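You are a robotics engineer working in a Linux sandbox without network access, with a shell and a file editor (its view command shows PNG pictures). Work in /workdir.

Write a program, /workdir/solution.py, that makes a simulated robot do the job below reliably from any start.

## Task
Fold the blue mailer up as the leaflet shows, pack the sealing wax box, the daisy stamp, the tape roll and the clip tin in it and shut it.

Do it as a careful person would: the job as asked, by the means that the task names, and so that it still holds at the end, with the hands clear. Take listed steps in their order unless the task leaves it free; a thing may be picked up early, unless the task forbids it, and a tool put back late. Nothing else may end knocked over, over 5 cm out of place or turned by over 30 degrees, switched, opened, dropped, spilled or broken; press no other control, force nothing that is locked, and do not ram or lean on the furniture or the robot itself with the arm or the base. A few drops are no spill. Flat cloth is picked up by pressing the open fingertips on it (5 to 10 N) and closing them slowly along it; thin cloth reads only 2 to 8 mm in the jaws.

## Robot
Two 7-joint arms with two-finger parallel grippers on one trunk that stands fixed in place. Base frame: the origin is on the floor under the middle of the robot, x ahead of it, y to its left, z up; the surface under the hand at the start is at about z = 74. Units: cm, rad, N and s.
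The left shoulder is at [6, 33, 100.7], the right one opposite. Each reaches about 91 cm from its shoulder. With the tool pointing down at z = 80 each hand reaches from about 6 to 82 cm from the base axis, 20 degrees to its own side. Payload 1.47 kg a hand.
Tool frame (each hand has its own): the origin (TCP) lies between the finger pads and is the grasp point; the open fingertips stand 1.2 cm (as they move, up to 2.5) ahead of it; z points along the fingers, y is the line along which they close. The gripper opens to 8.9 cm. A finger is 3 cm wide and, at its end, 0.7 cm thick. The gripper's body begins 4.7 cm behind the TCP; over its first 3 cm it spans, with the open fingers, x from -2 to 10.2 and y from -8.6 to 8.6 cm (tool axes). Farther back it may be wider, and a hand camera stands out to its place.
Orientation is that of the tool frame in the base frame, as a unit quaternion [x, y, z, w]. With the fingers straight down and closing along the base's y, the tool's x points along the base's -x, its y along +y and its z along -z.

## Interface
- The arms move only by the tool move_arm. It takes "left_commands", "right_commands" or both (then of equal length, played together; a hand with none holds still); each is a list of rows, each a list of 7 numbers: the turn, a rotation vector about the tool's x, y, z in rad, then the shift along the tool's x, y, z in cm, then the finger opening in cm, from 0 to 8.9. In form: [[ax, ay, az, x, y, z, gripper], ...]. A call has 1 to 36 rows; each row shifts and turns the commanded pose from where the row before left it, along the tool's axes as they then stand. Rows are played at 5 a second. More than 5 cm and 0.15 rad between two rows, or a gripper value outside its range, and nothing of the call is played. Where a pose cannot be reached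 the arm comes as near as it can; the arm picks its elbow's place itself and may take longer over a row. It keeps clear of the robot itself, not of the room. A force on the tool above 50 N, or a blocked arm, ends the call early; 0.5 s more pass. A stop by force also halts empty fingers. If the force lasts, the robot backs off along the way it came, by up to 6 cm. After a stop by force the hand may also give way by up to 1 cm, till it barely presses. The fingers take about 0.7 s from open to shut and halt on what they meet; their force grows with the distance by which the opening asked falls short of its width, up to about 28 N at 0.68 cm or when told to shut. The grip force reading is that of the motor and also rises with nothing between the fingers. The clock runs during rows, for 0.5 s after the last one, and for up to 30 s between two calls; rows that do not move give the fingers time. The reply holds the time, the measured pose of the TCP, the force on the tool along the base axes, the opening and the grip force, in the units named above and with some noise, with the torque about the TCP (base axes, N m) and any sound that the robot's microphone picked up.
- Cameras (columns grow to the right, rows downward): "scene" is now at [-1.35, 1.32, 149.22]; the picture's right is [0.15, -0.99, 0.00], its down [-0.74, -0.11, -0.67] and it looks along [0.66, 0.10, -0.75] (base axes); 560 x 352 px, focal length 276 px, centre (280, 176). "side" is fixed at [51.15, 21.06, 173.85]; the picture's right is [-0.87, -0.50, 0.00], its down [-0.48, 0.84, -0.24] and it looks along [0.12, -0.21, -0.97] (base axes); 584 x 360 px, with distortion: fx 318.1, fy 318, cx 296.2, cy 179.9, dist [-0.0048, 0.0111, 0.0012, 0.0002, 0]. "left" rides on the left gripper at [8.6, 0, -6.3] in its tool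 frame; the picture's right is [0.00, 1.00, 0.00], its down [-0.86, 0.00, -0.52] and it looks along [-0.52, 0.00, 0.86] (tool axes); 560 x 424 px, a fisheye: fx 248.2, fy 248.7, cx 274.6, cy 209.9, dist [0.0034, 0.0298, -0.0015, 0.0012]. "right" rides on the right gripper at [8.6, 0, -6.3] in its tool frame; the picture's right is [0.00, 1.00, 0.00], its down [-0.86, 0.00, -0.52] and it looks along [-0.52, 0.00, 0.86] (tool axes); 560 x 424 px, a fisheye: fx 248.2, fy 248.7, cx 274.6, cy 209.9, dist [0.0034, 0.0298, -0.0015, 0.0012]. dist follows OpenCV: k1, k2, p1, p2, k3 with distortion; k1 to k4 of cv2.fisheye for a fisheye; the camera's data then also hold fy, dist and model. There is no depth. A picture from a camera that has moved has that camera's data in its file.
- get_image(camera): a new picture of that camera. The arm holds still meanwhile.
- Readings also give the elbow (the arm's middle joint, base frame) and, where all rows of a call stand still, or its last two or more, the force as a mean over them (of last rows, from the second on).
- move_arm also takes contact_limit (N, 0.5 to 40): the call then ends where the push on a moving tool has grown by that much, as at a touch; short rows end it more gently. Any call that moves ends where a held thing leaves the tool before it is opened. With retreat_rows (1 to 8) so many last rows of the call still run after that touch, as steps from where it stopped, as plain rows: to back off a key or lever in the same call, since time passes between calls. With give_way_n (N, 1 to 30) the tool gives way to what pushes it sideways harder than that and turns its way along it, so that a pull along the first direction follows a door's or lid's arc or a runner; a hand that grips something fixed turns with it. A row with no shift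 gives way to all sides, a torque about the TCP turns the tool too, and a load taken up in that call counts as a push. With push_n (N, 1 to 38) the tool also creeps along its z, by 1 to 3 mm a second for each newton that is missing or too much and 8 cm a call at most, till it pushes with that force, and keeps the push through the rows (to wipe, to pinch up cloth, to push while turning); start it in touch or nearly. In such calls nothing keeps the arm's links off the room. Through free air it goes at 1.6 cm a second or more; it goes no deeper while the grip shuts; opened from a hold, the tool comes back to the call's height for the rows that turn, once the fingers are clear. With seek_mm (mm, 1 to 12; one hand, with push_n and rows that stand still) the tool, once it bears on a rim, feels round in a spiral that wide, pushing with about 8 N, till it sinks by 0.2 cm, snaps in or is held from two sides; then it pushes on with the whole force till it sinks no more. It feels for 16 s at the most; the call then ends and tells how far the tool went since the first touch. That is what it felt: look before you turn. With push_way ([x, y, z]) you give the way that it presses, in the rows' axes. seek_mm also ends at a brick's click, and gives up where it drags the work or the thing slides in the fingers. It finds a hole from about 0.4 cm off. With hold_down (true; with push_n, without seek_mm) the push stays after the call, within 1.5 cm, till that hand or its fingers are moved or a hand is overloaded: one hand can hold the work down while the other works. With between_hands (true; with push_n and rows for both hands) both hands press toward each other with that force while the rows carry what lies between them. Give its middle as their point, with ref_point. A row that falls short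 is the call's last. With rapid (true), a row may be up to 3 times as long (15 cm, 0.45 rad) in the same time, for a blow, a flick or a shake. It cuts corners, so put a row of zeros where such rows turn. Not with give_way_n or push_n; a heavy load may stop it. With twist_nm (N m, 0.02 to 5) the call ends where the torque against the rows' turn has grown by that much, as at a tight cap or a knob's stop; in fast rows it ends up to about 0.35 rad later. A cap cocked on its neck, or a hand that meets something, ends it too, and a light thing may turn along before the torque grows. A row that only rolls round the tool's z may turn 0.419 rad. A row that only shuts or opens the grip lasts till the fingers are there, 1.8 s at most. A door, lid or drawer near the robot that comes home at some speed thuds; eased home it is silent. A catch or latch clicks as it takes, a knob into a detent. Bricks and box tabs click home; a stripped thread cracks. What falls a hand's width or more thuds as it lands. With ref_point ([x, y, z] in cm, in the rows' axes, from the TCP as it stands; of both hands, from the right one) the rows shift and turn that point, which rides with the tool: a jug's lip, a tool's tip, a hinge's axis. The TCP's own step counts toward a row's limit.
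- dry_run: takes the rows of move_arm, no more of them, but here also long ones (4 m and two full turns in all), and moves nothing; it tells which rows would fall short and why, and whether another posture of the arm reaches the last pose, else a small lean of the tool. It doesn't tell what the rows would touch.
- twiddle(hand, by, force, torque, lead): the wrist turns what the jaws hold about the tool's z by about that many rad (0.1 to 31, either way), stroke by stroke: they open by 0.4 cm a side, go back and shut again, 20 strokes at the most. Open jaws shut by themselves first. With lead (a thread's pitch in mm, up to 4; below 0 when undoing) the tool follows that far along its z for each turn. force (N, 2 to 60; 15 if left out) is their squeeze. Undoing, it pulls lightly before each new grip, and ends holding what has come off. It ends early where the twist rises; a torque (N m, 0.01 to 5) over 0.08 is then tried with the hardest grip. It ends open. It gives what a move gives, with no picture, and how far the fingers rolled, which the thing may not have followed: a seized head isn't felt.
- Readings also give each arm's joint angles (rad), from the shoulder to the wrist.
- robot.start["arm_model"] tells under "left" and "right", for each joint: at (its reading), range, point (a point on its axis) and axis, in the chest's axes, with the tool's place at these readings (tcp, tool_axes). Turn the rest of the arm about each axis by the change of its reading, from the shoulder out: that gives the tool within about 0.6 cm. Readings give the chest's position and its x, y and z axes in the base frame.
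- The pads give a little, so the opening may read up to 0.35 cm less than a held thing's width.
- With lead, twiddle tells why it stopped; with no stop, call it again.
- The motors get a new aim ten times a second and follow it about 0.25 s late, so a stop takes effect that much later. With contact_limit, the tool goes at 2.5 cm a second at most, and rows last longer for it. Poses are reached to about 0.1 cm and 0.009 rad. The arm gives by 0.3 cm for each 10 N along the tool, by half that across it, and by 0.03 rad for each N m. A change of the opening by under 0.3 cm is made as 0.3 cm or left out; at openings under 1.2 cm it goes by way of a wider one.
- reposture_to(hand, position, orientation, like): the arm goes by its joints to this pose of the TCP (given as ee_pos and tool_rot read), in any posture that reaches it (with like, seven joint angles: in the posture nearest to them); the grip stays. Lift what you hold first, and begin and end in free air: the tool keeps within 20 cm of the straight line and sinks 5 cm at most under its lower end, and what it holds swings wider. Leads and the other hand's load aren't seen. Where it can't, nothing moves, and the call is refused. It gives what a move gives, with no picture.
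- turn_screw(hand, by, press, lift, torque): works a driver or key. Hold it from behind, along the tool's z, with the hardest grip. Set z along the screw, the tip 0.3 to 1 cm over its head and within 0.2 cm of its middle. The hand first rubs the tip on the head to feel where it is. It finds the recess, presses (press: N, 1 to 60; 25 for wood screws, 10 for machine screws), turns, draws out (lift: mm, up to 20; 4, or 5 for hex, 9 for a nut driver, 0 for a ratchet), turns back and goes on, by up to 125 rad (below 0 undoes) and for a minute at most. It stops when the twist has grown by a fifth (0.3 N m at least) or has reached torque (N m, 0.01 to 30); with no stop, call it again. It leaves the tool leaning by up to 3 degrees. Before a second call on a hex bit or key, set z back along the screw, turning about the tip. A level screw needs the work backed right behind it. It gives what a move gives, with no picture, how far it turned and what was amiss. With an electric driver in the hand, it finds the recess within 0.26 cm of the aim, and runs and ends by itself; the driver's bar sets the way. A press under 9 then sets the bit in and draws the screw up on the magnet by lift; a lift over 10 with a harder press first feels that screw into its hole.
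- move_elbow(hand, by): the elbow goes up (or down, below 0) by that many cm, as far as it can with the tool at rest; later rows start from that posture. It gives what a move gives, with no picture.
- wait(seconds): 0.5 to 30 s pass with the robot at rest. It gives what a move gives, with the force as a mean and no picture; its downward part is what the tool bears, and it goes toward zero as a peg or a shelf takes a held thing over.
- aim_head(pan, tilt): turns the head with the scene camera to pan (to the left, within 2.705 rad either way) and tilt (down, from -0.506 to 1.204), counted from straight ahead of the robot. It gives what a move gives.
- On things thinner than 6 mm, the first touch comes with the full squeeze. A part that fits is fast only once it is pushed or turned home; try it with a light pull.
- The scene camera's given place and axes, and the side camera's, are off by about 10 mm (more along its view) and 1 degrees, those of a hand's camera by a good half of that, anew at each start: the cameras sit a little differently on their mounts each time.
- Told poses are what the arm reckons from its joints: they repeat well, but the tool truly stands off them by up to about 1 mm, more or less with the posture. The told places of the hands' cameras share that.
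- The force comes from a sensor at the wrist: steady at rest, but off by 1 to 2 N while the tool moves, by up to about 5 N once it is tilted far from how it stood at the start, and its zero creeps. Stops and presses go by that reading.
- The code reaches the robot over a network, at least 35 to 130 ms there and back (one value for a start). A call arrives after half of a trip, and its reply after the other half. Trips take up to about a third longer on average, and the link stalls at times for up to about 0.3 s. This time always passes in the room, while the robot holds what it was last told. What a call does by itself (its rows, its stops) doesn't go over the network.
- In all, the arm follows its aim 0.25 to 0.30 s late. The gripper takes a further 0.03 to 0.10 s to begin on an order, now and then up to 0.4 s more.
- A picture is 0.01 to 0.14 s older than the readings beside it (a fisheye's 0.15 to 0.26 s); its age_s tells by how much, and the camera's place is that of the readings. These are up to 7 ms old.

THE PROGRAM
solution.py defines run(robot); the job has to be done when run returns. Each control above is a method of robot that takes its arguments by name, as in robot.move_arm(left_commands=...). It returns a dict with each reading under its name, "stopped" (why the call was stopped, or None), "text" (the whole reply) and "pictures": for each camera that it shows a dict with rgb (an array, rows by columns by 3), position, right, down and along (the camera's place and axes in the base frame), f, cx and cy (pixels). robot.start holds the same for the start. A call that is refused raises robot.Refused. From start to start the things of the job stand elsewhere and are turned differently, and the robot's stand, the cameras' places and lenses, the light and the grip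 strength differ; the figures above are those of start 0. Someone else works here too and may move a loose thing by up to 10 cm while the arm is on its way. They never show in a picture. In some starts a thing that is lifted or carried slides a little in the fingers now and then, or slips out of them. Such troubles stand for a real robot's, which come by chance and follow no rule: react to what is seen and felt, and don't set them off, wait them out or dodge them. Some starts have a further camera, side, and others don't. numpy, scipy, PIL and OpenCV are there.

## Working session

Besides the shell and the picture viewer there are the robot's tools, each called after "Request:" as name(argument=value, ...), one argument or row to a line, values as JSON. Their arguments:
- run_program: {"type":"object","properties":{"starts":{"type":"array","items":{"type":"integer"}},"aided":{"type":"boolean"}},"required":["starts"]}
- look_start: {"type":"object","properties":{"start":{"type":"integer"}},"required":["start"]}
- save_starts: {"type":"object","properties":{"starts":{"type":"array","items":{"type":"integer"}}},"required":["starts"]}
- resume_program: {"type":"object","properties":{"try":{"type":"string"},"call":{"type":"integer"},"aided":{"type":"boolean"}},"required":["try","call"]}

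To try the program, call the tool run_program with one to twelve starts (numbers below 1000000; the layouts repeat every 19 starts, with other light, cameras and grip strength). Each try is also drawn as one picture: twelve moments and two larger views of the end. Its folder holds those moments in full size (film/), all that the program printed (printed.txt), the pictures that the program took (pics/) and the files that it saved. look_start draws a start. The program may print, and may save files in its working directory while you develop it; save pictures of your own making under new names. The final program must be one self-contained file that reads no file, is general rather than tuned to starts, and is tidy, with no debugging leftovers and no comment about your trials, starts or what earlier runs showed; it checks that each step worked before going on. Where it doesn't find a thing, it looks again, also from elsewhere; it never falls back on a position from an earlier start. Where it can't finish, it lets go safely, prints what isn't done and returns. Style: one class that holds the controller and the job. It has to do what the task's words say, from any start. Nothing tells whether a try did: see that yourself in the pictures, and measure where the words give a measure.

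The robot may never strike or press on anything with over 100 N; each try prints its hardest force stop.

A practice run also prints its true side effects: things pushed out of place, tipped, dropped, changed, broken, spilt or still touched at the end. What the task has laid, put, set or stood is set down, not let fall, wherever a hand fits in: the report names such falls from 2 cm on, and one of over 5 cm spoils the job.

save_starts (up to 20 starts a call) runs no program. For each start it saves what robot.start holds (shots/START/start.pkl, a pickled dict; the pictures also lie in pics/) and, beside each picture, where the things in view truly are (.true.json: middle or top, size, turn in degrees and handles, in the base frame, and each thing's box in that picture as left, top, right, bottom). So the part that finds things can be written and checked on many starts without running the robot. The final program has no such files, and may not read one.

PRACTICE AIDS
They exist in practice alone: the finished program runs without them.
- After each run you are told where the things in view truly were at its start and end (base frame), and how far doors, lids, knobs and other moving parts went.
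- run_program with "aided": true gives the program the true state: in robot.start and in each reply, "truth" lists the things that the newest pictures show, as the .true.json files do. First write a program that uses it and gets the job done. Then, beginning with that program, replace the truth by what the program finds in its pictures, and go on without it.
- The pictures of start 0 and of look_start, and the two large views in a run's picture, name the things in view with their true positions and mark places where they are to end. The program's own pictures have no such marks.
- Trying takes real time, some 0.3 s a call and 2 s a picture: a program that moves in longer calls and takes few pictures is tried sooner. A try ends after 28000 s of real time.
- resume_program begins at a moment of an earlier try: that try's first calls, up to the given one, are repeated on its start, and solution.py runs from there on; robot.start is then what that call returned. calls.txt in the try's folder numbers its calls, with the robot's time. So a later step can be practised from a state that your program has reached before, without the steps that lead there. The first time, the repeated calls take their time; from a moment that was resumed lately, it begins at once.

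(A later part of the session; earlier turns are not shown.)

```bash
cd /workdir && cat e_pack.py g_job.py && cat vt.py && cat tmp/s1.py
```

```text
    # ---- Packing

    def transfer(self, name, top, heading, tilt):
        """The stretches of the way on which a gift is taken, carried round the lid and put into the mailer."""
        _, width, height, (u, v) = GIFTS[name]
        attitude, inside = lean(heading + 180, tilt, heading), lean(0, np.clip(tilt, 0, 16), 180)
        grasp = top - (0, 0, GRASP) - tool_axes(attitude)[:, 2] * fingertip(width)
        lies = self.frame.T @ (grasp - self.origin)
        lane = min(lies[1], -29 if lies[0] > -2 else -22)

        def take(up, gap, aside=0):
            return grasp + self.frame @ (0, aside, up), attitude, gap

        def put(u, v, up, gap):
            return *self.at((u, v, height + 0.18 - GRASP + up), inside, width)[:2], gap

        return {'reach': [take(12, width + 2.4), take(5, width + 2.4), take(0, width + 2.4)],
                'lift': [take(3.5, 0), take(3.5, 0, lane - lies[1]), put(-1, lane, 4, 0)],
                'bring': [put(-1, -14, 9, 0), put(u, v, 9, 0)],
                'lower': [put(u, v, 8.5, 0), put(u, v, 2.6, 0), put(u, v, -0.6, 0), put(u, v, 7.6, width + 0.5)],
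                'leave': [put(0, 0, 15, 6), put(-4, -22, 16, 6)]}

    def plan_transfer(self, name, top, along):
        """The grasp (top, heading, tilt) that keeps the gripper clear of the lid and the arm at ease, and postures for it."""
        is_round = GIFTS[name][0] == GIFTS[name][1]
        plans = []
        for tilt in (12, 24) if is_round else (12, 3, 24, -10):
            for heading in np.arange(90, 226, 45) if is_round else along % 180 + np.array([-180, 0, 180]):
                way = self.transfer(name, top, heading, tilt)
                places, attitudes, gaps = zip(*self.subdivide([way['reach'] + way['lift']], 2, 0.2)[0])
                clear = self.clearance(np.array(places), np.array([tool_axes(a) for a in attitudes]), gaps[0]).min()
                if clear > 0.5:
                    postures, cost = self.postures(RIGHT, sum(way.values(), []))
                    cost += max(0, 2.5 - clear) + abs(tilt - 12) / 24 + abs(heading - 180) / 360
                    plans.append((cost, (top, heading, tilt), postures))
            if plans and min(plan[0] for plan in plans) < 2.5:
                break
        cost, *plan = min(plans, key=lambda plan: plan[0], default=[np.inf])
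        if cost > 8:
            raise Unfinished(f'there is no way to take the {name}')
        return plan

    def holds(self, name):
        return abs(self.reading['right_finger_gap'] + 0.1 - GIFTS[name][1]) < 0.45

    def take(self, name):
        """Finds a gift and takes hold of it. Returns the grasp, or None if the gift was not where it had been seen."""
        length, width = GIFTS[name][:2]
        (top, along), = self.seek_gifts(name)
        grasp, postures = self.plan_transfer(name, top, along)
        high, low, round_it = self.transfer(name, *grasp)['reach']
        self.reposture(RIGHT, high, postures)
        self.move(RIGHT, [high, high, high, low], step=2.5)
        seen = self.spot_gift(*self.look(RIGHT), name, top, (4, 4))
        if seen and np.linalg.norm(seen[0] - top) < 0.7 and (length == width or abs(sin(seen[1] - along)) < 0.2):
            if not self.move(RIGHT, [round_it], step=0.5, contact_limit=4)['stopped']:
                self.move(RIGHT, [self.here(RIGHT, gap=0)] * 4)
                if self.holds(name):
                    return grasp
        self.move(RIGHT, [self.here(RIGHT, gap=high[2])] * 3 + [high], step=2.5)
        return None

    def slippage(self, view, name, taken):
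        """How far toward the lid a gift has slid in the fingers since it was `taken`, beyond the camera's own error."""
        place, axes = self.pose[RIGHT][0], tool_axes(self.pose[RIGHT][1])
        tip = place + axes[:, 2] * fingertip(GIFTS[name][1])
        level = Rotation.from_rotvec(np.cross(axes @ tool_axes(taken[1])[2], (0, 0, 1))).as_matrix()
        turned = {key: level @ view[key] for key in ('right', 'down', 'along')}
        view = dict(view, position=tip + level @ (view['position'] - tip), **turned)
        seen = self.spot_gift(view, name, tip + (0, 0, GRASP), (4, 2), least=0.75)
        off = (seen[0] - tip) @ self.frame[:, 0] if seen else 0
        return off - np.clip(off, -0.7, 0.3)

    def set_down(self, name, grasp):
        """Looks at the mailer and the held gift, lowers it until it touches (further out if that is too soon) and lets go.

        Returns whether the gift was still held when it touched."""
        view, = self.look(RIGHT)
        if self.fit([view]) < 0.6:
            self.locate()
        way, u = self.transfer(name, *grasp), GIFTS[name][3][0]
        wanted = np.clip(u - self.slippage(view, name, way['reach'][0]), -2.6, 2.9)
        for aim in (wanted, np.clip(wanted + 0.7 * np.sign(u), -2.6, 3.3)):
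            above, near, floor, out = (shifted(waypoint, self.frame[:, 0] * (aim - u)) for waypoint in way['lower'])
            self.move(RIGHT, [above, near], step=1.5)
            self.move(RIGHT, [floor], step=0.25, contact_limit=3)
            if self.pose[RIGHT][0][2] < floor[0][2] + 1.9:
                break
        held = self.holds(name)
        self.move(RIGHT, [self.here(RIGHT, gap=out[2])] * 3 + [out], step=2.5)
        return held

    def is_packed(self, name):
        """Whether the right hand's camera, which is over the mailer, sees the gift inside."""
        seen = self.spot_gift(*self.look(RIGHT), name, self.origin + (0, 0, 0.18 + GIFTS[name][2]), (8, 10))
        return bool(seen) and all(abs(self.frame.T @ (seen[0] - self.origin))[:2] < (5.6, 9))

    def pack(self, name):
        """Takes a gift from where it lies and sets it down in the mailer; one that slips out is sought and taken again."""
        for _ in range(5):
            grasp = self.take(name)
            if grasp is None:
                continue
            way = self.transfer(name, *grasp)
            self.move(RIGHT, way['lift'] + way['bring'], step=2.5)
            placed = self.holds(name) and self.set_down(name, grasp)
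            over, beside = self.transfer(name, *grasp)['leave']
            self.move(RIGHT, [over], step=2.5)
            packed = self.is_packed(name) or placed
            self.move(RIGHT, [beside], step=2.5)
            self.locate()
            if packed:
                return
        raise Unfinished(f'the {name} could not be put into the mailer')

    # ---- The job

    def prepare(self):
        """Finds the blank, the table and the gifts, and settles on which line (y) the mailer is to be folded."""
        self.move_both({hand: [self.here(hand, gap=0)] for hand in (LEFT, RIGHT)})
        self.find_blank()
        self.rest(LEFT, RIGHT)
        self.fit(self.look(LEFT, RIGHT), reaches=(4, 3, 2, 1))
        self.feel_table()
        self.calibrate()
        self.tray = self.origin[1] - 37
        self.tray = np.mean([top[1] for top, _ in self.seek_gifts(*GIFTS)])
        self.lane = max(12, self.tray + 37.5)
        self.left_bound = max(self.lane + 45, 55)
        self.rest(RIGHT)
        self.locate()

    def bring_to_edge(self):
        """Slides the blank until its front wall and the corner of its right wall overhang the table."""
        for slack in (1, 1, 1, 1.5, 2):
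            off = np.array([self.edge + 3.3, self.lane, -7]) - (*self.origin[:2], self.heading)
            if all(abs(off) < slack * np.array([0.5, 1, 3])):
                return
            self.slide(self.edge + 3.3, self.lane, -8)
            self.locate()
        raise Unfinished("the blank could not be slid to the table's edge")

    def fold_until(self, crease, least, step, *arguments):
        """Repeats a step until its crease is seen to stand at `least` degrees or more."""
        for _ in range(3):
            step(*arguments)
            self.locate(crease)
            if self.angles[crease] >= least:
                return
        raise Unfinished(f'the {crease} crease stays at {self.angles[crease]:.0f} degrees')

    def make_back(self):
        def once():
            if self.angles.get('back', 0) < 24:
                self.bring_to_edge()
                self.crease_back()
            self.fold_back()

        self.fold_until('back', 75, once)

    def make_front(self):
        """Stands the front wall up; the left hand then stays on the floor until the right side is locked."""
        above = [self.pin(-2.4, 16), self.pin(1.6, 7, 6), self.pin(2.8, 0.8, 10)]
        self.ready(LEFT, above + above[::-1])
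        self.move(LEFT, above)
        self.pin_floor(2.8, 10)
        self.move(LEFT, [self.pin(2.3, -0.8, 3)], swing=0.05)
        self.fold_until('front', 76, self.fold_front)
        self.pin_floor()
        self.locate()

    def fold_ears(self, s):
        for wall in ('back', 'front'):
            self.fold_until(f'{HAND[s]} {wall} ear', 55, self.fold_ear, s, wall)

    def ensure_overhang(self, least):
        """Sees to it that the right side is turned toward its arm and its wall overhangs the table by `least` cm."""
        for heading in (-3.5, -3, 0, 5):
            if self.overhang(-1) > least and self.heading < heading:
                return
            self.drag_to_edge()
        raise Unfinished("the right wall could not be brought over the table's edge")

    def make_right_ears(self):
        self.ensure_overhang(1.5)
        self.fold_ears(-1)
        self.ensure_overhang(2.4)

    def make_square(self):
        for _ in range(2):
            self.square_walls()
            self.locate()
            if min(self.angles['front'], self.angles['back']) > 82:
                break
        self.ensure_overhang(2.0)

    def make_right_side(self):
        """Locks the right side; the right hand then keeps hold of it until the left side is locked."""
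        self.raise_right_side()
        self.roll_over(-1)
        self.grip_side(-1)
        self.move(LEFT, [self.here(LEFT, shift) for shift in ((0, 0, 2.5), (-1, 0, 9), (-4, 0, 19))])
        self.rest(LEFT)
        self.locate('lid')

    def make_left_ears(self):
        self.carry(-1, max(52, self.edge + 0.7), self.lane - 11, 0)
        self.locate()
        self.fold_ears(1)

    def make_left_side(self):
        self.carry(-1, max(56, self.edge + 5.5), self.lane - 11, 0)
        self.locate()
        self.raise_left_side()
        self.roll_over(1)
        self.release_side(1)
        self.locate()
        self.carry(-1, max(54.3, self.edge + 4), np.clip(15, self.lane - 10, self.lane - 5), 0)
        self.release_side(-1)
        self.locate()

    def pack_gifts(self):
        for name in GIFTS:
            self.pack(name)
        self.rest(RIGHT)
        self.locate()

    def fold_lid_wings(self):
        for s in HAND:
            self.fold_until(HAND[s] + ' lid wing', 65, self.fold_lid_wing, s)

    def make_lid(self):
        self.fold_until('lid', 25, self.lower_lid)

    def make_tuck(self):
        self.fold_until('tuck', 8, self.bend_tuck)

    def shut(self):
        self.fold_until('lid', 84, self.tuck_in)

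    def steps(self):
        return [('finding the things', self.prepare), ('the back wall', self.make_back), ('the front wall', self.make_front),
                ('the right ears', self.make_right_ears), ('squaring the walls', self.make_square),
                ('the right side', self.make_right_side), ('the left ears', self.make_left_ears),
                ('the left side', self.make_left_side), ('packing', self.pack_gifts), ("the lid's wings", self.fold_lid_wings),
                ('creasing the lid', self.make_lid), ('the tuck flap', self.make_tuck), ('shutting the lid', self.shut)]

    def let_go(self):
        """Sets down what a hand holds, opens the fingers a little and draws the hands back, the working one first."""
        for hand in sorted({LEFT, RIGHT} - self.resting, key=lambda hand: hand != self.working):
            with suppress(Unfinished, self.robot.Refused):
                gap = self.reading[hand + '_finger_gap']
                if self.gap[hand] == 0 and gap > 2:
                    self.move(hand, [self.here(hand, (0, 0, -15))], step=0.4, contact_limit=3)
                self.move(hand, [self.here(hand, gap=min(8.9, gap + 1.5))] * 3)
                back = -7 * tool_axes(self.pose[hand][1])[:, 2]
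                self.move(hand, [self.here(hand, back), self.here(hand, back + (0, 0, 12))], step=0.6, contact_limit=8)

    def run(self):
        """Takes the steps in turn; if one fails, for whatever reason, lets go and tells what is not done."""
        steps = self.steps()
        for number, (_, step) in enumerate(steps):
            try:
                step()
            except Exception as problem:
                self.let_go()
                print(f'Stopped: {problem}. Not done: {", ".join(name for name, _ in steps[number:])}.')
                return
        print('The mailer is folded, packed and shut.')
"""offline vision stub"""
import sys,pickle,json,glob,time,os
sys.path.insert(0,'/workdir')
import cam
from PIL import Image
exec(''.join(open('/workdir/'+f).read() for f in ('a_head.py','b_motion.py','c_vision.py','d_steps.py','e_pack.py','f_shut.py','g_job.py')))
np.set_printoptions(precision=2,suppress=True,linewidth=200)
class Stub:
    def __init__(s,i=0): s.start=pickle.load(open(f'/workdir/shots/{i}/start.pkl','rb')); s.pics=dict(s.start['pictures'])
    def get_image(s,camera): return {'pictures':{camera:s.pics[camera]}}
def truth(i):
    T={}
    for f in glob.glob(f'/workdir/shots/{i}/pics/*.true.json'):
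        d=json.load(open(f)); T.update({t['name']:t for t in (d if isinstance(d,list) else d['things'])})
    return T
def loadpic(f):
    c=cam.load(f); return {k:(np.array(v) if isinstance(v,list) else v) for k,v in c.items()}
def overlay(b,v,zoom=1,crop=True,size=(560,424)):
    im=(255*(v['rgb']/255)**.7).astype(np.uint8); im[~v['open']]//=2
    px=b.project(v,b.rims()[0])[0]
    lo,hi=px.min(0)-12,px.max(0)+12
    z=min(size[0]/(hi-lo)[0],size[1]/(hi-lo)[1]) if crop else 1
    if not crop: lo=np.zeros(2)
    im=cv2.warpAffine(im,np.array([[z,0,-z*lo[0]],[0,z,-z*lo[1]]]),size,flags=cv2.INTER_CUBIC)
    for rim in np.split(np.rint(16*(px-lo)*z).astype(np.int32),np.cumsum(RIM_SIZES)[:-1]): cv2.polylines(im,[rim],True,(255,255,0),1,cv2.LINE_AA,4)
    return im
def sheet(ims,cols=3):
    ims=list(ims); ims+=[np.zeros_like(ims[0])]*(-len(ims)%cols)
    Image.fromarray(np.vstack([np.hstack(ims[i:i+cols]) for i in range(0,len(ims),cols)])).save('/workdir/tmp/a.png')
import base64
def records(run):
    d=glob.glob(f'/workdir/runs/{run}*')[0]; R=[pickle.loads(base64.b64decode(l)) for l in open(d+'/views.txt','rb')]
    files=sorted(glob.glob(d+'/pics/*.png'),key=lambda f:int(os.path.basename(f).split('_')[0])); k=0
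    for r in R:
        while True:
            f=files[k]; k+=1
            if f.endswith(r['meta']['camera']+'.png'):
                rgb=np.array(Image.open(f).convert('RGB'))
                if int(rgb.sum())==r['sum']: break
        r['meta']['rgb']=rgb; r['file']=f
    return R
def replay(run,i=None):
    """a job and its views, rebuilt with the current code"""
    i=int(glob.glob(f'/workdir/runs/{run}*')[0].split('start')[1])%19
    r=Stub(i); b=MailerJob(r); R=records(run)
    for x in R:
        r.pics[x['meta']['camera']]=x['meta']; b.reading=x['reading']; b.camera_error=x['state']['camera_error']; x['view']=b.view(x['meta']['camera'])
    b.table=R[-1]['state']['table']
    return b,R
NAMES={'front wall':'front','back wall':'back','tuck flap':'tuck'}
def tangles(T): return {NAMES.get(n[12:],n[12:].replace('outer ','')):t['now'] for n,t in T.items() if 'now' in t}
def tpose(T): m=T['blue mailer']; return np.array([*m['centre'][:2],(m['yaw']+180)%360-90])
exec(open('/workdir/vt.py').read())
b=MailerJob(Stub(0))
ims=[]
for f,p,half in (('112/pics/284',(59.9,-13.5),(4,4)),('112/pics/294',(59.9,-13.5),(4,4)),('112/pics/280',(59.9,-13.5),(4,4)),('116/pics/046',(70.6,-10.8),(4,4)),('116/pics/053',(70.6,-10.8),(4,4)),('116/pics/049',(70.6,-10.8),(4,4))):
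    v=loadpic(f'/workdir/runs/064_start{f}_right.png'); v['camera']='right'
    m=np.r_[p,76.6]; r=b.spot_gift(v,STAMP,m,half,least=0)
    places,light,marks=b.gift_marks(v,STAMP,m,(5,5))
    px=b.project(v,places)[0].astype(np.float32); rgb=cv2.remap(v['rgb'],px,None,cv2.INTER_LINEAR)
    c=rgb[28:52,28:52].reshape(-1,3).astype(float)+4; top=np.median(c,0)
    print(f,r and (r[0]-m,r[1]),b.fit_gift(v,STAMP,r[0])[0] if r else None,marks.sum(),'top',top,np.log(top[0]/top[1]),np.log(top[2]/top[1]))
    o=rgb.copy(); o[marks]=(255,0,0); ims.append(cv2.resize(np.vstack([rgb,o]),None,fx=3,fy=3,interpolation=cv2.INTER_NEAREST))
sheet(ims,6)
```

```bash
cd /workdir && cat b_motion.py && ls runs/064_start116 runs/064_start116/pics | head -80 && cat runs/064_start116/printed.txt | tail -30
```

```text
class MailerJob:
    def __init__(self, robot):
        self.robot = robot
        self.reading = robot.start
        self.arms = robot.start['arm_model']
        self.chest = np.array(robot.start['chest position'])
        self.pose = {hand: self.measured_pose(hand, 0) for hand in (LEFT, RIGHT)}
        self.gap = {hand: min(8.9, robot.start[hand + '_finger_gap']) for hand in (LEFT, RIGHT)}
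        self.random = np.random.default_rng(0)
        self.table = 74.0
        self.left_bound = 55.0
        self.edge = self.tray = self.lane = None
        self.angles, self.locked = {}, set()
        self.camera_error = {camera: np.zeros(6) for camera in ('scene', LEFT, RIGHT)}
        self.clicks = 0
        self.resting, self.working = set(), RIGHT
        self.set_frame((0, 0), 0)

    # ---- Moving the arms

    def call(self, name, **arguments):
        reply = getattr(self.robot, name)(**arguments)
        if 'left_ee_pos' in reply:
            self.reading = reply
            self.clicks += 'click' in reply['text']
        return reply

    def measured_pose(self, hand, near):
        axes = Rotation.from_quat(self.reading[hand + '_tool_rot']).as_matrix()
        return np.array(self.reading[hand + '_ee_pos'], float), attitude_of(axes, near)

    @staticmethod
    def subdivide(paths, step, swing):
        """Cuts paths that are played together into rows of at most `step` cm and `swing` rad."""
        rows = [[path[0]] for path in paths]
        for i in range(1, max(map(len, paths))):
            legs = [(row[-1], path[min(i, len(path) - 1)]) for row, path in zip(rows, paths)]
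            size = max(max(np.linalg.norm(b[0] - a[0]) / step, np.radians(np.linalg.norm(b[1] - a[1])) / swing)
                       for a, b in legs)
            count = max(1, int(np.ceil(size - 1e-6)))
            for row, (a, b) in zip(rows, legs):
                row += [(a[0] + (b[0] - a[0]) * t, a[1] + (b[1] - a[1]) * t, b[2]) for t in np.arange(1, count + 1) / count]
        return rows

    @staticmethod
    def rows(points):
        """The move_arm rows that lead through these waypoints."""
        rows = []
        for (p, a, _), (q, b, gap) in zip(points, points[1:]):
            back = tool_axes(a).T
            rows.append([float(x) for x in (*Rotation.from_matrix(back @ tool_axes(b)).as_rotvec(), *back @ (q - p), gap)])
        return rows

    def move_both(self, paths, step=4.0, swing=0.14, wary=False, **options):
        """Takes each hand in `paths` through its waypoints; returns the last reply.

        After a stop by force the rest is tried once more, `wary` and slowly."""
        self.resting -= set(paths)
        dense = dict(zip(paths, self.subdivide([[self.here(hand), *path] for hand, path in paths.items()], step, swing)))
        reply = self.call('move_arm', **{hand + '_commands': self.rows(points[:37]) for hand, points in dense.items()}, **options)
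        short, stop = 'short' in reply['text'], reply['stopped']
        jolted = bool(stop) and 'left the tool' not in stop
        row = re.search(r'stopped in row (\d+)', reply['text'])
        done = int(row[1]) if row else 36
        remaining = {hand: [self.here(hand)] for hand in self.pose if stop and hand not in self.resting}
        for hand, points in dense.items():
            place, attitude, self.gap[hand] = points[:done + 1][-1]
            self.pose[hand], remaining[hand] = (place, attitude), points[max(0, done + (not stop) - 3 * jolted):]
        for hand, (place, attitude) in self.pose.items():
            got = self.measured_pose(hand, attitude[2])
            miss = np.linalg.norm(got[0] - place)
            astray = miss > 0.45 or np.linalg.norm(got[1] - attitude) > 2.5
            if stop or (hand in paths and (short or (astray and np.linalg.norm(reply[hand + '_wrist_force']) < 3))):
                self.pose[hand] = got
                if short and not stop and miss > 2:
                    raise Unfinished(f'the {hand} arm fell short')
        if jolted and 'contact_limit' in options:
            return reply
        if jolted and wary:
            raise Unfinished('an arm was stopped twice')
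        if jolted:
            return self.move_both(remaining, min(step, 0.3), 0.04, True, **options)
        return self.move_both(remaining, step, swing, wary, **options) if all(remaining.values()) else reply

    def move(self, hand, path, **options):
        self.working = hand
        return self.move_both({hand: path}, **options)

    def here(self, hand, shift=(0, 0, 0), gap=None):
        place, attitude = self.pose[hand]
        return place + shift, attitude, self.gap[hand] if gap is None else gap

    def chain(self, hand, joints):
        """TCP, tool axes, joint points and joint axes for each row of joint angles."""
        arm = self.arms[hand]
        axes, shift = np.tile(np.eye(3), (len(joints), 1, 1)), np.tile(self.chest, (len(joints), 1))
        points, shafts = [], []
        for i in range(7):
            points.append(axes @ arm['point'][i] + shift)
            shafts.append(axes @ unit(arm['axis'][i]))
            own = Rotation.from_rotvec(shafts[i] * (joints[:, i:i + 1] - arm['at'][i])).as_matrix()
            axes, shift = own @ axes, np.einsum('nij,nj->ni', own, shift - points[i]) + points[i]
        return axes @ arm['tcp'] + shift, axes @ np.transpose(arm['tool_axes']), np.stack(points, 1), np.stack(shafts, 1)

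    def follow(self, hand, joints, waypoint, rounds):
        """Brings each row of joint angles to a waypoint by least joint motion, as the arm does."""
        low, high = np.transpose(self.arms[hand]['range'])
        goal = tool_axes(waypoint[1])
        for _ in range(rounds):
            tcp, axes, points, shafts = self.chain(hand, joints)
            miss = np.c_[(waypoint[0] - tcp) / 30, Rotation.from_matrix(goal @ axes.transpose(0, 2, 1)).as_rotvec()]
            slope = np.concatenate([np.cross(shafts, tcp[:, None] - points) / 30, shafts], 2)
            room = np.minimum(joints - low, high - joints)
            eased = slope * np.clip(room / 0.4, 0.05, 1)[..., None]
            change = (eased @ np.linalg.solve(slope.transpose(0, 2, 1) @ eased + 2e-3 * np.eye(6), miss[..., None]))[..., 0]
            joints = np.clip(joints + change / np.maximum(1, np.abs(change).max(1, keepdims=True) / 0.3), low, high)
        ease = np.linalg.svd(slope, compute_uv=False)[:, -1]
        return joints, 30 * np.linalg.norm(miss, axis=1), room.min(1), ease, points

    def clearance(self, tcp, axes, gap):
        """How far the gripper stays from the mailer at each of these poses."""
        spheres = np.r_[GRIPPER, [(0, s * (gap / 2 + 3), -4, 1.8) for s in HAND]]
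        balls = tcp[..., None, :] + spheres[:, :3] @ np.swapaxes(axes, -1, -2)
        return (cKDTree(self.card_points()).query(balls)[0] - spheres[:, 3]).min(-1)

    def swing_cost(self, hand, start, end):
        """How near a joint-space move comes to the mailer and the table, and how far it bows out."""
        t = np.linspace(0, 1, 12)[:, None, None]
        tcp, axes, _, _ = self.chain(hand, (start + (end - start) * t).reshape(-1, 7))
        tcp, axes = tcp.reshape(12, -1, 3), axes.reshape(12, -1, 3, 3)
        lowest = (tcp[..., 2:] + axes[..., 2, :] @ GRIPPER[:, :3].T - GRIPPER[:, 3]).min(-1)
        clear = np.minimum(self.clearance(tcp, axes, self.gap[hand]), lowest - self.table - 2)
        bow = np.linalg.norm(tcp - tcp[0] - (tcp[-1] - tcp[0]) * t, axis=2)
        cost = 0.6 * np.maximum(0, 3 - clear) + 2 * np.maximum(0, 1 - clear) + 0.3 * np.maximum(0, bow - 14) + 0.02 * bow
        return cost.max(0) + 0.1 * np.linalg.norm(end - start, axis=1)

    def postures(self, hand, path):
        """Joint angles for the first waypoint, best first for playing the whole path and leaving again, and their cost."""
        seeds = EASY[hand] + self.random.normal(size=(200, 7)) * (0.7, 0.5, 0.7, 0.3, 0.9, 0.3, 0.9)
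        seeds[::3, 5] -= 2.1
        first = joints = self.follow(hand, seeds, path[0], 40)[0]
        side, cost = SIDE[hand], np.zeros((7, len(seeds)))
        other = self.chain(HAND[-side], np.array([self.reading[HAND[-side] + '_joint angles']]))[2][0]
        upper, fore = cKDTree(np.linspace(other[1], other[3], 8)), cKDTree(np.r_[np.linspace(other[3], other[4], 8), other[6:]])
        for waypoint in self.subdivide([path], 2.5, 0.09)[0]:
            joints, miss, room, ease, points = self.follow(hand, joints, waypoint, 3)
            elbow = points[:, 3]
            own = np.r_[np.linspace(elbow, points[:, 4], 4), [points[:, 6]]]
            cost = np.maximum(cost, [3 * (miss - 0.1), 3 * (0.5 - room), 12 * (0.17 - ease),
                                     0.3 * (points[..., 1].max(1) + 7 - self.left_bound),
                                     0.1 * (14 - side * elbow[:, 1]), 0.1 * (self.table + 24 - elbow[:, 2]),
                                     0.6 * np.maximum(21.5 - upper.query(own)[0], 17 - fore.query(own)[0]).max(0)])
        now, rests = (np.tile(q, (len(seeds), 1)) for q in (self.reading[hand + '_joint angles'], self.rest_pose(hand)[1]))
        cost = np.r_[cost, [self.swing_cost(hand, now, first), self.swing_cost(hand, joints, rests)]]
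        order = np.argsort(cost.sum(0))
        self.plan_note = cost[:, order[0]] #dev
        return first[order][:40:5], cost.sum(0).min()

    def reposture(self, hand, waypoint, postures):
        place, attitude = waypoint[:2]
        self.resting.discard(hand)
        for joints in postures:
            try:
                self.call('reposture_to', hand=hand, position=[float(x) for x in place], like=[float(x) for x in joints],
                          orientation=[float(x) for x in Rotation.from_matrix(tool_axes(attitude)).as_quat()])
            except self.robot.Refused:
                continue
            self.pose[hand] = self.measured_pose(hand, attitude[2])
            return
        raise Unfinished(f'the {hand} arm found no way to its next place')

    def ready(self, hand, path):
        """Takes the hand to the start of a path, in a posture from which the arm can play all of it."""
        self.reposture(hand, path[0], self.postures(hand, path)[0])

    def rest_pose(self, hand):
        """The waypoint and joint angles at which a hand waits beside the mailer, with its camera on it."""
        y = min(self.origin[1] + 20 * SIDE[hand], 22 + 22 * SIDE[hand])
        waypoint = np.array([52, y, self.table + 33]), np.array([0, 0, 45 * SIDE[hand]]), self.gap[hand]
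        return waypoint, self.follow(hand, np.array([EASY[hand]]), waypoint, 30)[0][0]

    def rest(self, *hands):
        for hand in hands:
            waypoint, joints = self.rest_pose(hand)
            self.reposture(hand, waypoint, [joints] * 4)
            self.resting.add(hand)

    # ---- The mailer's frame

    def set_frame(self, middle, heading):
        self.origin = np.array([middle[0], middle[1], self.table])
        self.heading = heading
        self.frame = turn('z', heading)

    def card_points(self):
        """Points about 1 cm apart on all panels, in the base frame."""
        points = []
        for name, frame in fold(self.angles).items():
            outline = np.array(PANELS[name][3])
            u, v = np.meshgrid(*(np.linspace(a, b, int(b - a) + 2) for a, b in zip(outline.min(0), outline.max(0))))
            points.append(np.c_[u.ravel(), v.ravel()] @ frame[:3, :2].T + frame[:3, 3])
        return np.concatenate(points) @ self.frame.T + self.origin

    def at(self, place, attitude, gap=0.0, spot=(0, 0, 0)):
        """The waypoint that puts a spot of the fingertips (tool axes, from their middle) at a place on the mailer."""
        attitude = self.frame @ attitude + (0, 0, self.heading)
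        tip = np.add(spot, (0, 0, fingertip(gap)))
        return self.origin + self.frame @ place - tool_axes(attitude) @ tip, attitude, gap

    def touch(self, place, attitude, way=DOWN):
        """The waypoint that puts the corner of the shut fingertips that is foremost along `way` at a place."""
        x, y, _ = tool_axes(attitude).T @ unit(way)
        return self.at(place, attitude, 0.0, (1.5 * np.tanh(8 * x), 0.45 * np.tanh(4 * y), 0))

runs/064_start116:
calls.txt
film
film.png
pics
printed.txt
solution.py

runs/064_start116/pics:
000_left.json
000_left.png
000_right.json
000_right.png
000_scene.json
000_scene.png
000_side.json
000_side.png
004_scene.json
004_scene.png
010_left.json
010_left.png
011_right.json
011_right.png
027_left.json
027_left.png
028_right.json
028_right.png
034_left.json
034_left.png
035_right.json
035_right.png
040_scene.json
040_scene.png
041_left.json
041_left.png
042_right.json
042_right.png
046_right.json
046_right.png
049_right.json
049_right.png
053_right.json
053_right.png
056_right.json
056_right.png
Stopped: the daisy stamp could not be found. Not done: finding the things, the back wall, the front wall, the right ears, squaring the walls, the right side, the left ears, the left side, packing, the lid's wings, creasing the lid, the tuck flap, shutting the lid.
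```

```bash
cd /workdir && python3 - <<'E'
from PIL import Image
import numpy as np,glob
fs=['runs/064_start116/pics/046_right.png','runs/064_start116/pics/049_right.png','runs/064_start112/pics/280_right.png','runs/064_start112/pics/284_right.png']
ims=[np.array(Image.open(f).convert('RGB')) for f in fs]
Image.fromarray(np.vstack([np.hstack(ims[:2]),np.hstack(ims[2:])])).save('tmp/a.png')
E
```

```text
(no output)
```

View /workdir/tmp/a.png

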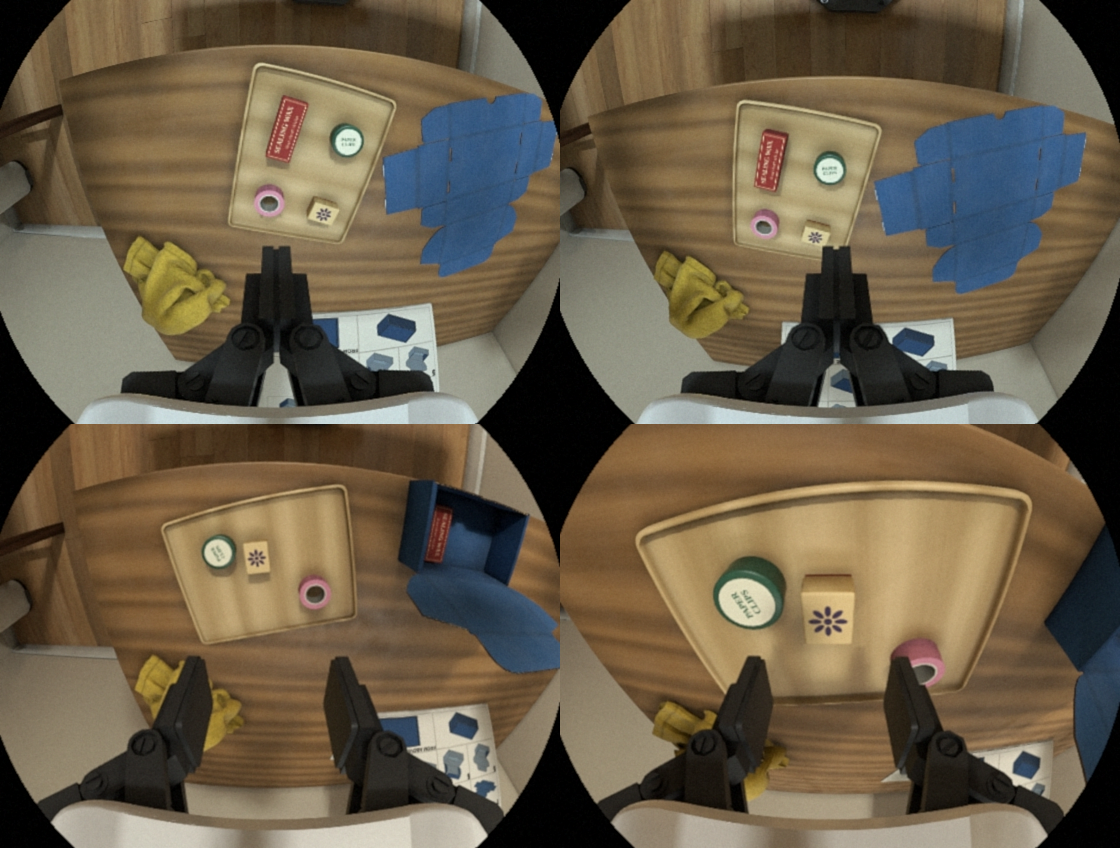

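Request:
save_starts(
  starts=[1000,1001,1002,1003,1004,1005,1006,1007,1008,1009,1010,1011,1012,1013,1014,1015,1016,1017,1018,1019],
)

```text
shots/1000: start.pkl, pics/000_scene.true.json, pics/000_right.true.json, pics/000_left.true.json, pics/000_side.true.json
shots/1001: start.pkl, pics/000_scene.true.json, pics/000_right.true.json, pics/000_left.true.json, pics/000_side.true.json
shots/1002: start.pkl, pics/000_scene.true.json, pics/000_right.true.json, pics/000_left.true.json, pics/000_side.true.json
shots/1003: start.pkl, pics/000_scene.true.json, pics/000_right.true.json, pics/000_left.true.json, pics/000_side.true.json
shots/1004: start.pkl, pics/000_scene.true.json, pics/000_right.true.json, pics/000_left.true.json, pics/000_side.true.json
shots/1005: start.pkl, pics/000_scene.true.json, pics/000_right.true.json, pics/000_left.true.json, pics/000_side.true.json
shots/1006: start.pkl, pics/000_scene.true.json, pics/000_right.true.json, pics/000_left.true.json, pics/000_side.true.json
shots/1007: start.pkl, pics/000_scene.true.json, pics/000_right.true.json, pics/000_left.true.json, pics/000_side.true.json
shots/1008: start.pkl, pics/000_scene.true.json, pics/000_right.true.json, pics/000_left.true.json, pics/000_side.true.json
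shots/1009: start.pkl, pics/000_scene.true.json, pics/000_right.true.json, pics/000_left.true.json, pics/000_side.true.json
shots/1010: start.pkl, pics/000_scene.true.json, pics/000_right.true.json, pics/000_left.true.json, pics/000_side.true.json
shots/1011: start.pkl, pics/000_scene.true.json, pics/000_right.true.json, pics/000_left.true.json, pics/000_side.true.json
shots/1012: start.pkl, pics/000_scene.true.json, pics/000_right.true.json, pics/000_left.true.json, pics/000_side.true.json
shots/1013: start.pkl, pics/000_scene.true.json, pics/000_right.true.json, pics/000_left.true.json, pics/000_side.true.json
shots/1014: start.pkl, pics/000_scene.true.json, pics/000_right.true.json, pics/000_left.true.json, pics/000_side.true.json
shots/1015: start.pkl, pics/000_scene.true.json, pics/000_right.true.json, pics/000_left.true.json, pics/000_side.true.json
shots/1016: start.pkl, pics/000_scene.true.json, pics/000_right.true.json, pics/000_left.true.json, pics/000_side.true.json
shots/1017: start.pkl, pics/000_scene.true.json, pics/000_right.true.json, pics/000_left.true.json, pics/000_side.true.json
shots/1018: start.pkl, pics/000_scene.true.json, pics/000_right.true.json, pics/000_left.true.json, pics/000_side.true.json
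shots/1019: start.pkl, pics/000_scene.true.json, pics/000_right.true.json, pics/000_left.true.json, pics/000_side.true.json
```

Request:
save_starts(
  starts=[1020,1021,1022,1023,1024,1025,1026,1027,1028,1029,1030,1031,1032,1033,1034,1035,1036,1037,1038,1039],
)

```text
shots/1020: start.pkl, pics/000_scene.true.json, pics/000_right.true.json, pics/000_left.true.json, pics/000_side.true.json
shots/1021: start.pkl, pics/000_scene.true.json, pics/000_right.true.json, pics/000_left.true.json, pics/000_side.true.json
shots/1022: start.pkl, pics/000_scene.true.json, pics/000_right.true.json, pics/000_left.true.json, pics/000_side.true.json
shots/1023: start.pkl, pics/000_scene.true.json, pics/000_right.true.json, pics/000_left.true.json, pics/000_side.true.json
shots/1024: start.pkl, pics/000_scene.true.json, pics/000_right.true.json, pics/000_left.true.json, pics/000_side.true.json
shots/1025: start.pkl, pics/000_scene.true.json, pics/000_right.true.json, pics/000_left.true.json, pics/000_side.true.json
shots/1026: start.pkl, pics/000_scene.true.json, pics/000_right.true.json, pics/000_left.true.json, pics/000_side.true.json
shots/1027: start.pkl, pics/000_scene.true.json, pics/000_right.true.json, pics/000_left.true.json, pics/000_side.true.json
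shots/1028: start.pkl, pics/000_scene.true.json, pics/000_right.true.json, pics/000_left.true.json, pics/000_side.true.json
shots/1029: start.pkl, pics/000_scene.true.json, pics/000_right.true.json, pics/000_left.true.json, pics/000_side.true.json
shots/1030: start.pkl, pics/000_scene.true.json, pics/000_right.true.json, pics/000_left.true.json, pics/000_side.true.json
shots/1031: start.pkl, pics/000_scene.true.json, pics/000_right.true.json, pics/000_left.true.json, pics/000_side.true.json
shots/1032: start.pkl, pics/000_scene.true.json, pics/000_right.true.json, pics/000_left.true.json, pics/000_side.true.json
shots/1033: start.pkl, pics/000_scene.true.json, pics/000_right.true.json, pics/000_left.true.json, pics/000_side.true.json
shots/1034: start.pkl, pics/000_scene.true.json, pics/000_right.true.json, pics/000_left.true.json, pics/000_side.true.json
shots/1035: start.pkl, pics/000_scene.true.json, pics/000_right.true.json, pics/000_left.true.json, pics/000_side.true.json
shots/1036: start.pkl, pics/000_scene.true.json, pics/000_right.true.json, pics/000_left.true.json, pics/000_side.true.json
shots/1037: start.pkl, pics/000_scene.true.json, pics/000_right.true.json, pics/000_left.true.json, pics/000_side.true.json
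shots/1038: start.pkl, pics/000_scene.true.json, pics/000_right.true.json, pics/000_left.true.json, pics/000_side.true.json
shots/1039: start.pkl, pics/000_scene.true.json, pics/000_right.true.json, pics/000_left.true.json, pics/000_side.true.json
```

Request:
save_starts(
  starts=[1040,1041,1042,1043,1044,1045,1046,1047,1048,1049,1050,1051,1052,1053,1054,1055,1056,1057,1058,1059],
)

```text
shots/1040: start.pkl, pics/000_scene.true.json, pics/000_right.true.json, pics/000_left.true.json, pics/000_side.true.json
shots/1041: start.pkl, pics/000_scene.true.json, pics/000_right.true.json, pics/000_left.true.json, pics/000_side.true.json
shots/1042: start.pkl, pics/000_scene.true.json, pics/000_right.true.json, pics/000_left.true.json, pics/000_side.true.json
shots/1043: start.pkl, pics/000_scene.true.json, pics/000_right.true.json, pics/000_left.true.json, pics/000_side.true.json
shots/1044: start.pkl, pics/000_scene.true.json, pics/000_right.true.json, pics/000_left.true.json, pics/000_side.true.json
shots/1045: start.pkl, pics/000_scene.true.json, pics/000_right.true.json, pics/000_left.true.json, pics/000_side.true.json
shots/1046: start.pkl, pics/000_scene.true.json, pics/000_right.true.json, pics/000_left.true.json, pics/000_side.true.json
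shots/1047: start.pkl, pics/000_scene.true.json, pics/000_right.true.json, pics/000_left.true.json, pics/000_side.true.json
shots/1048: start.pkl, pics/000_scene.true.json, pics/000_right.true.json, pics/000_left.true.json, pics/000_side.true.json
shots/1049: start.pkl, pics/000_scene.true.json, pics/000_right.true.json, pics/000_left.true.json, pics/000_side.true.json
shots/1050: start.pkl, pics/000_scene.true.json, pics/000_right.true.json, pics/000_left.true.json, pics/000_side.true.json
shots/1051: start.pkl, pics/000_scene.true.json, pics/000_right.true.json, pics/000_left.true.json, pics/000_side.true.json
shots/1052: start.pkl, pics/000_scene.true.json, pics/000_right.true.json, pics/000_left.true.json, pics/000_side.true.json
shots/1053: start.pkl, pics/000_scene.true.json, pics/000_right.true.json, pics/000_left.true.json, pics/000_side.true.json
shots/1054: start.pkl, pics/000_scene.true.json, pics/000_right.true.json, pics/000_left.true.json, pics/000_side.true.json
shots/1055: start.pkl, pics/000_scene.true.json, pics/000_right.true.json, pics/000_left.true.json, pics/000_side.true.json
shots/1056: start.pkl, pics/000_scene.true.json, pics/000_right.true.json, pics/000_left.true.json, pics/000_side.true.json
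shots/1057: start.pkl, pics/000_scene.true.json, pics/000_right.true.json, pics/000_left.true.json, pics/000_side.true.json
shots/1058: start.pkl, pics/000_scene.true.json, pics/000_right.true.json, pics/000_left.true.json, pics/000_side.true.json
shots/1059: start.pkl, pics/000_scene.true.json, pics/000_right.true.json, pics/000_left.true.json, pics/000_side.true.json
```

Request:
save_starts(
  starts=[1060,1061,1062,1063,1064,1065,1066,1067,1068,1069,1070,1071,1072,1073,1074,1075,1076,1077,1078,116],
)

```text
shots/1060: start.pkl, pics/000_scene.true.json, pics/000_right.true.json, pics/000_left.true.json, pics/000_side.true.json
shots/1061: start.pkl, pics/000_scene.true.json, pics/000_right.true.json, pics/000_left.true.json, pics/000_side.true.json
shots/1062: start.pkl, pics/000_scene.true.json, pics/000_right.true.json, pics/000_left.true.json, pics/000_side.true.json
shots/1063: start.pkl, pics/000_scene.true.json, pics/000_right.true.json, pics/000_left.true.json, pics/000_side.true.json
shots/1064: start.pkl, pics/000_scene.true.json, pics/000_right.true.json, pics/000_left.true.json, pics/000_side.true.json
shots/1065: start.pkl, pics/000_scene.true.json, pics/000_right.true.json, pics/000_left.true.json, pics/000_side.true.json
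shots/1066: start.pkl, pics/000_scene.true.json, pics/000_right.true.json, pics/000_left.true.json, pics/000_side.true.json
shots/1067: start.pkl, pics/000_scene.true.json, pics/000_right.true.json, pics/000_left.true.json, pics/000_side.true.json
shots/1068: start.pkl, pics/000_scene.true.json, pics/000_right.true.json, pics/000_left.true.json, pics/000_side.true.json
shots/1069: start.pkl, pics/000_scene.true.json, pics/000_right.true.json, pics/000_left.true.json, pics/000_side.true.json
shots/1070: start.pkl, pics/000_scene.true.json, pics/000_right.true.json, pics/000_left.true.json, pics/000_side.true.json
shots/1071: start.pkl, pics/000_scene.true.json, pics/000_right.true.json, pics/000_left.true.json, pics/000_side.true.json
shots/1072: start.pkl, pics/000_scene.true.json, pics/000_right.true.json, pics/000_left.true.json, pics/000_side.true.json
shots/1073: start.pkl, pics/000_scene.true.json, pics/000_right.true.json, pics/000_left.true.json, pics/000_side.true.json
shots/1074: start.pkl, pics/000_scene.true.json, pics/000_right.true.json, pics/000_left.true.json, pics/000_side.true.json
shots/1075: start.pkl, pics/000_scene.true.json, pics/000_right.true.json, pics/000_left.true.json, pics/000_side.true.json
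shots/1076: start.pkl, pics/000_scene.true.json, pics/000_right.true.json, pics/000_left.true.json, pics/000_side.true.json
shots/1077: start.pkl, pics/000_scene.true.json, pics/000_right.true.json, pics/000_left.true.json, pics/000_side.true.json
shots/1078: start.pkl, pics/000_scene.true.json, pics/000_right.true.json, pics/000_left.true.json, pics/000_side.true.json
shots/116: start.pkl, pics/000_scene.true.json, pics/000_right.true.json, pics/000_left.true.json, pics/000_side.true.json
```

```bash
cd /workdir && cat shots/1000/pics/000_right.true.json | head -60; python3 - <<'E'
from PIL import Image
import numpy as np,glob,cv2
ims=[cv2.resize(np.array(Image.open(f'shots/{i}/pics/000_right.png').convert('RGB')),(224,170),interpolation=cv2.INTER_AREA) for i in range(1000,1042)]
Image.fromarray(np.vstack([np.hstack(ims[i:i+7]) for i in range(0,42,7)])).save('tmp/a.png')
E
```

```text
{"time_s": 0.0, "things": [{"name": "blue mailer", "centre": [59.0, 17.5, 74.1], "size": [18.1, 11.2, 0.2], "yaw": -72.0, "tilt": 0, "foot_top_z": [74.0, 74.2], "box": [401, 182, 472, 246]}, {"name": "sealing wax box", "centre": [56.3, -18.9, 75.4], "size": [8.0, 3.2, 2.0], "yaw": 168.0, "tilt": 0, "foot_top_z": [74.4, 76.4], "box": [261, 185, 288, 230]}, {"name": "blue mailer inside", "top": [59.4, 17.7, 74.2], "size": [14.2, 8.6], "yaw": -72.0}, {"name": "daisy stamp", "centre": [67.8, -12.3, 75.5], "size": [4.0, 3.0, 2.2], "yaw": 75.0, "tilt": 0, "foot_top_z": [74.4, 76.6], "box": [294, 245, 317, 265]}, {"name": "tape roll", "centre": [66.7, -20.3, 75.4], "size": [4.2, 4.0, 2.0], "yaw": 82.0, "tilt": 0, "foot_top_z": [74.4, 76.4], "box": [257, 240, 277, 261]}, {"name": "clip tin", "centre": [56.9, -10.9, 75.4], "size": [4.3, 4.3, 2.0], "yaw": 97.0, "tilt": 0, "foot_top_z": [74.4, 76.4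], "box": [305, 199, 330, 224]}, {"name": "blue mailer front wall", "centre": [51.0, 14.9, 74.1], "moves": "turns", "axis": [-0.31, 0.95, 0.0], "pivot": [53.7, 15.8, 74.1], "now": 0.0, "shut_open": [90.0, 0.0], "box": [400, 154, 476, 206]}, {"name": "blue mailer left front ear", "centre": [47.6, 25.7, 74.1], "handles": [[47.4, 27.7, 74.1]], "moves": "turns", "axis": [0.95, 0.31, 0.0], "pivot": [48.2, 23.3, 74.1], "now": -0.0, "shut_open": [90.0, 0.0], "box": [470, 159, 492, 186]}, {"name": "blue mailer right front ear", "centre": [54.6, 4.2, 74.1], "handles": [[55.6, 2.5, 74.1]], "moves": "turns", "axis": [-0.95, -0.31, 0.0], "pivot": [53.7, 6.5, 74.1], "now": -0.0, "shut_open": [90.0, 0.0], "box": [378, 182, 404, 211]}, {"name": "blue mailer left outer wall", "centre": [55.3, 28.9, 74.1], "moves": "turns", "axis": [0.95, 0.31, 0.0], "pivot": [56.2, 26.2, 74.1], "now": -0.0, "shut_open": [90.0, 0.0], "box": [465, 176, 491, 225]}, {"name": "blue mailer right outer wall", "centre": [62.7, 6.2, 74.1], "moves": "turns", "axis": [-0.95, -0.31, 0.0], "pivot": [61.8, 8.9, 74.1], "now": -0.0, "shut_open": [90.0, 0.0], "box": [376, 205, 404, 253]}, {"name": "blue mailer left wall top", "centre": [54.3, 31.8, 74.1], "moves": "turns", "axis": [0.95, 0.31, 0.0], "pivot": [54.4, 31.6, 74.1], "now": 0.0, "shut_open": [90.0, 0.0], "box": [483, 178, 493, 218]}, {"name": "blue mailer right wall top", "centre": [63.7, 3.3, 74.1], "moves": "turns", "axis": [-0.95, -0.31, 0.0], "pivot": [63.6, 3.5, 74.1], "now": 0.0, "shut_open": [90.0, 0.0], "box": [374, 215, 381, 253]}, {"name": "blue mailer left inner wall", "centre": [53.4, 34.7, 74.1], "handles": [[52.8, 36.7, 74.1]], "moves": "turns", "axis": [0.95, 0.31, 0.0], "pivot": [54.3, 32.0, 74.1], "now": 0.0, "shut_open": [90.0, 0.0], "box":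 [484, 173, 509, 218]}, {"name": "blue mailer back wall", "centre": [67.0, 20.2, 74.1], "moves": "turns", "axis": [0.31, -0.95, 0.0], "pivot": [64.3, 19.3, 74.1], "now": -0.0, "shut_open": [90.0, 0.0], "box": [403, 225, 465, 262]}, {"name": "blue mailer right inner wall", "centre": [64.6, 0.4, 74.1], "handles": [[65.2, -1.6, 74.1]], "moves": "turns", "axis": [-0.95, -0.31, 0.0], "pivot": [63.7, 3.0, 74.1], "now": 0.0, "shut_open": [90.0, 0.0], "box": [349, 215, 379, 258]}]}
```

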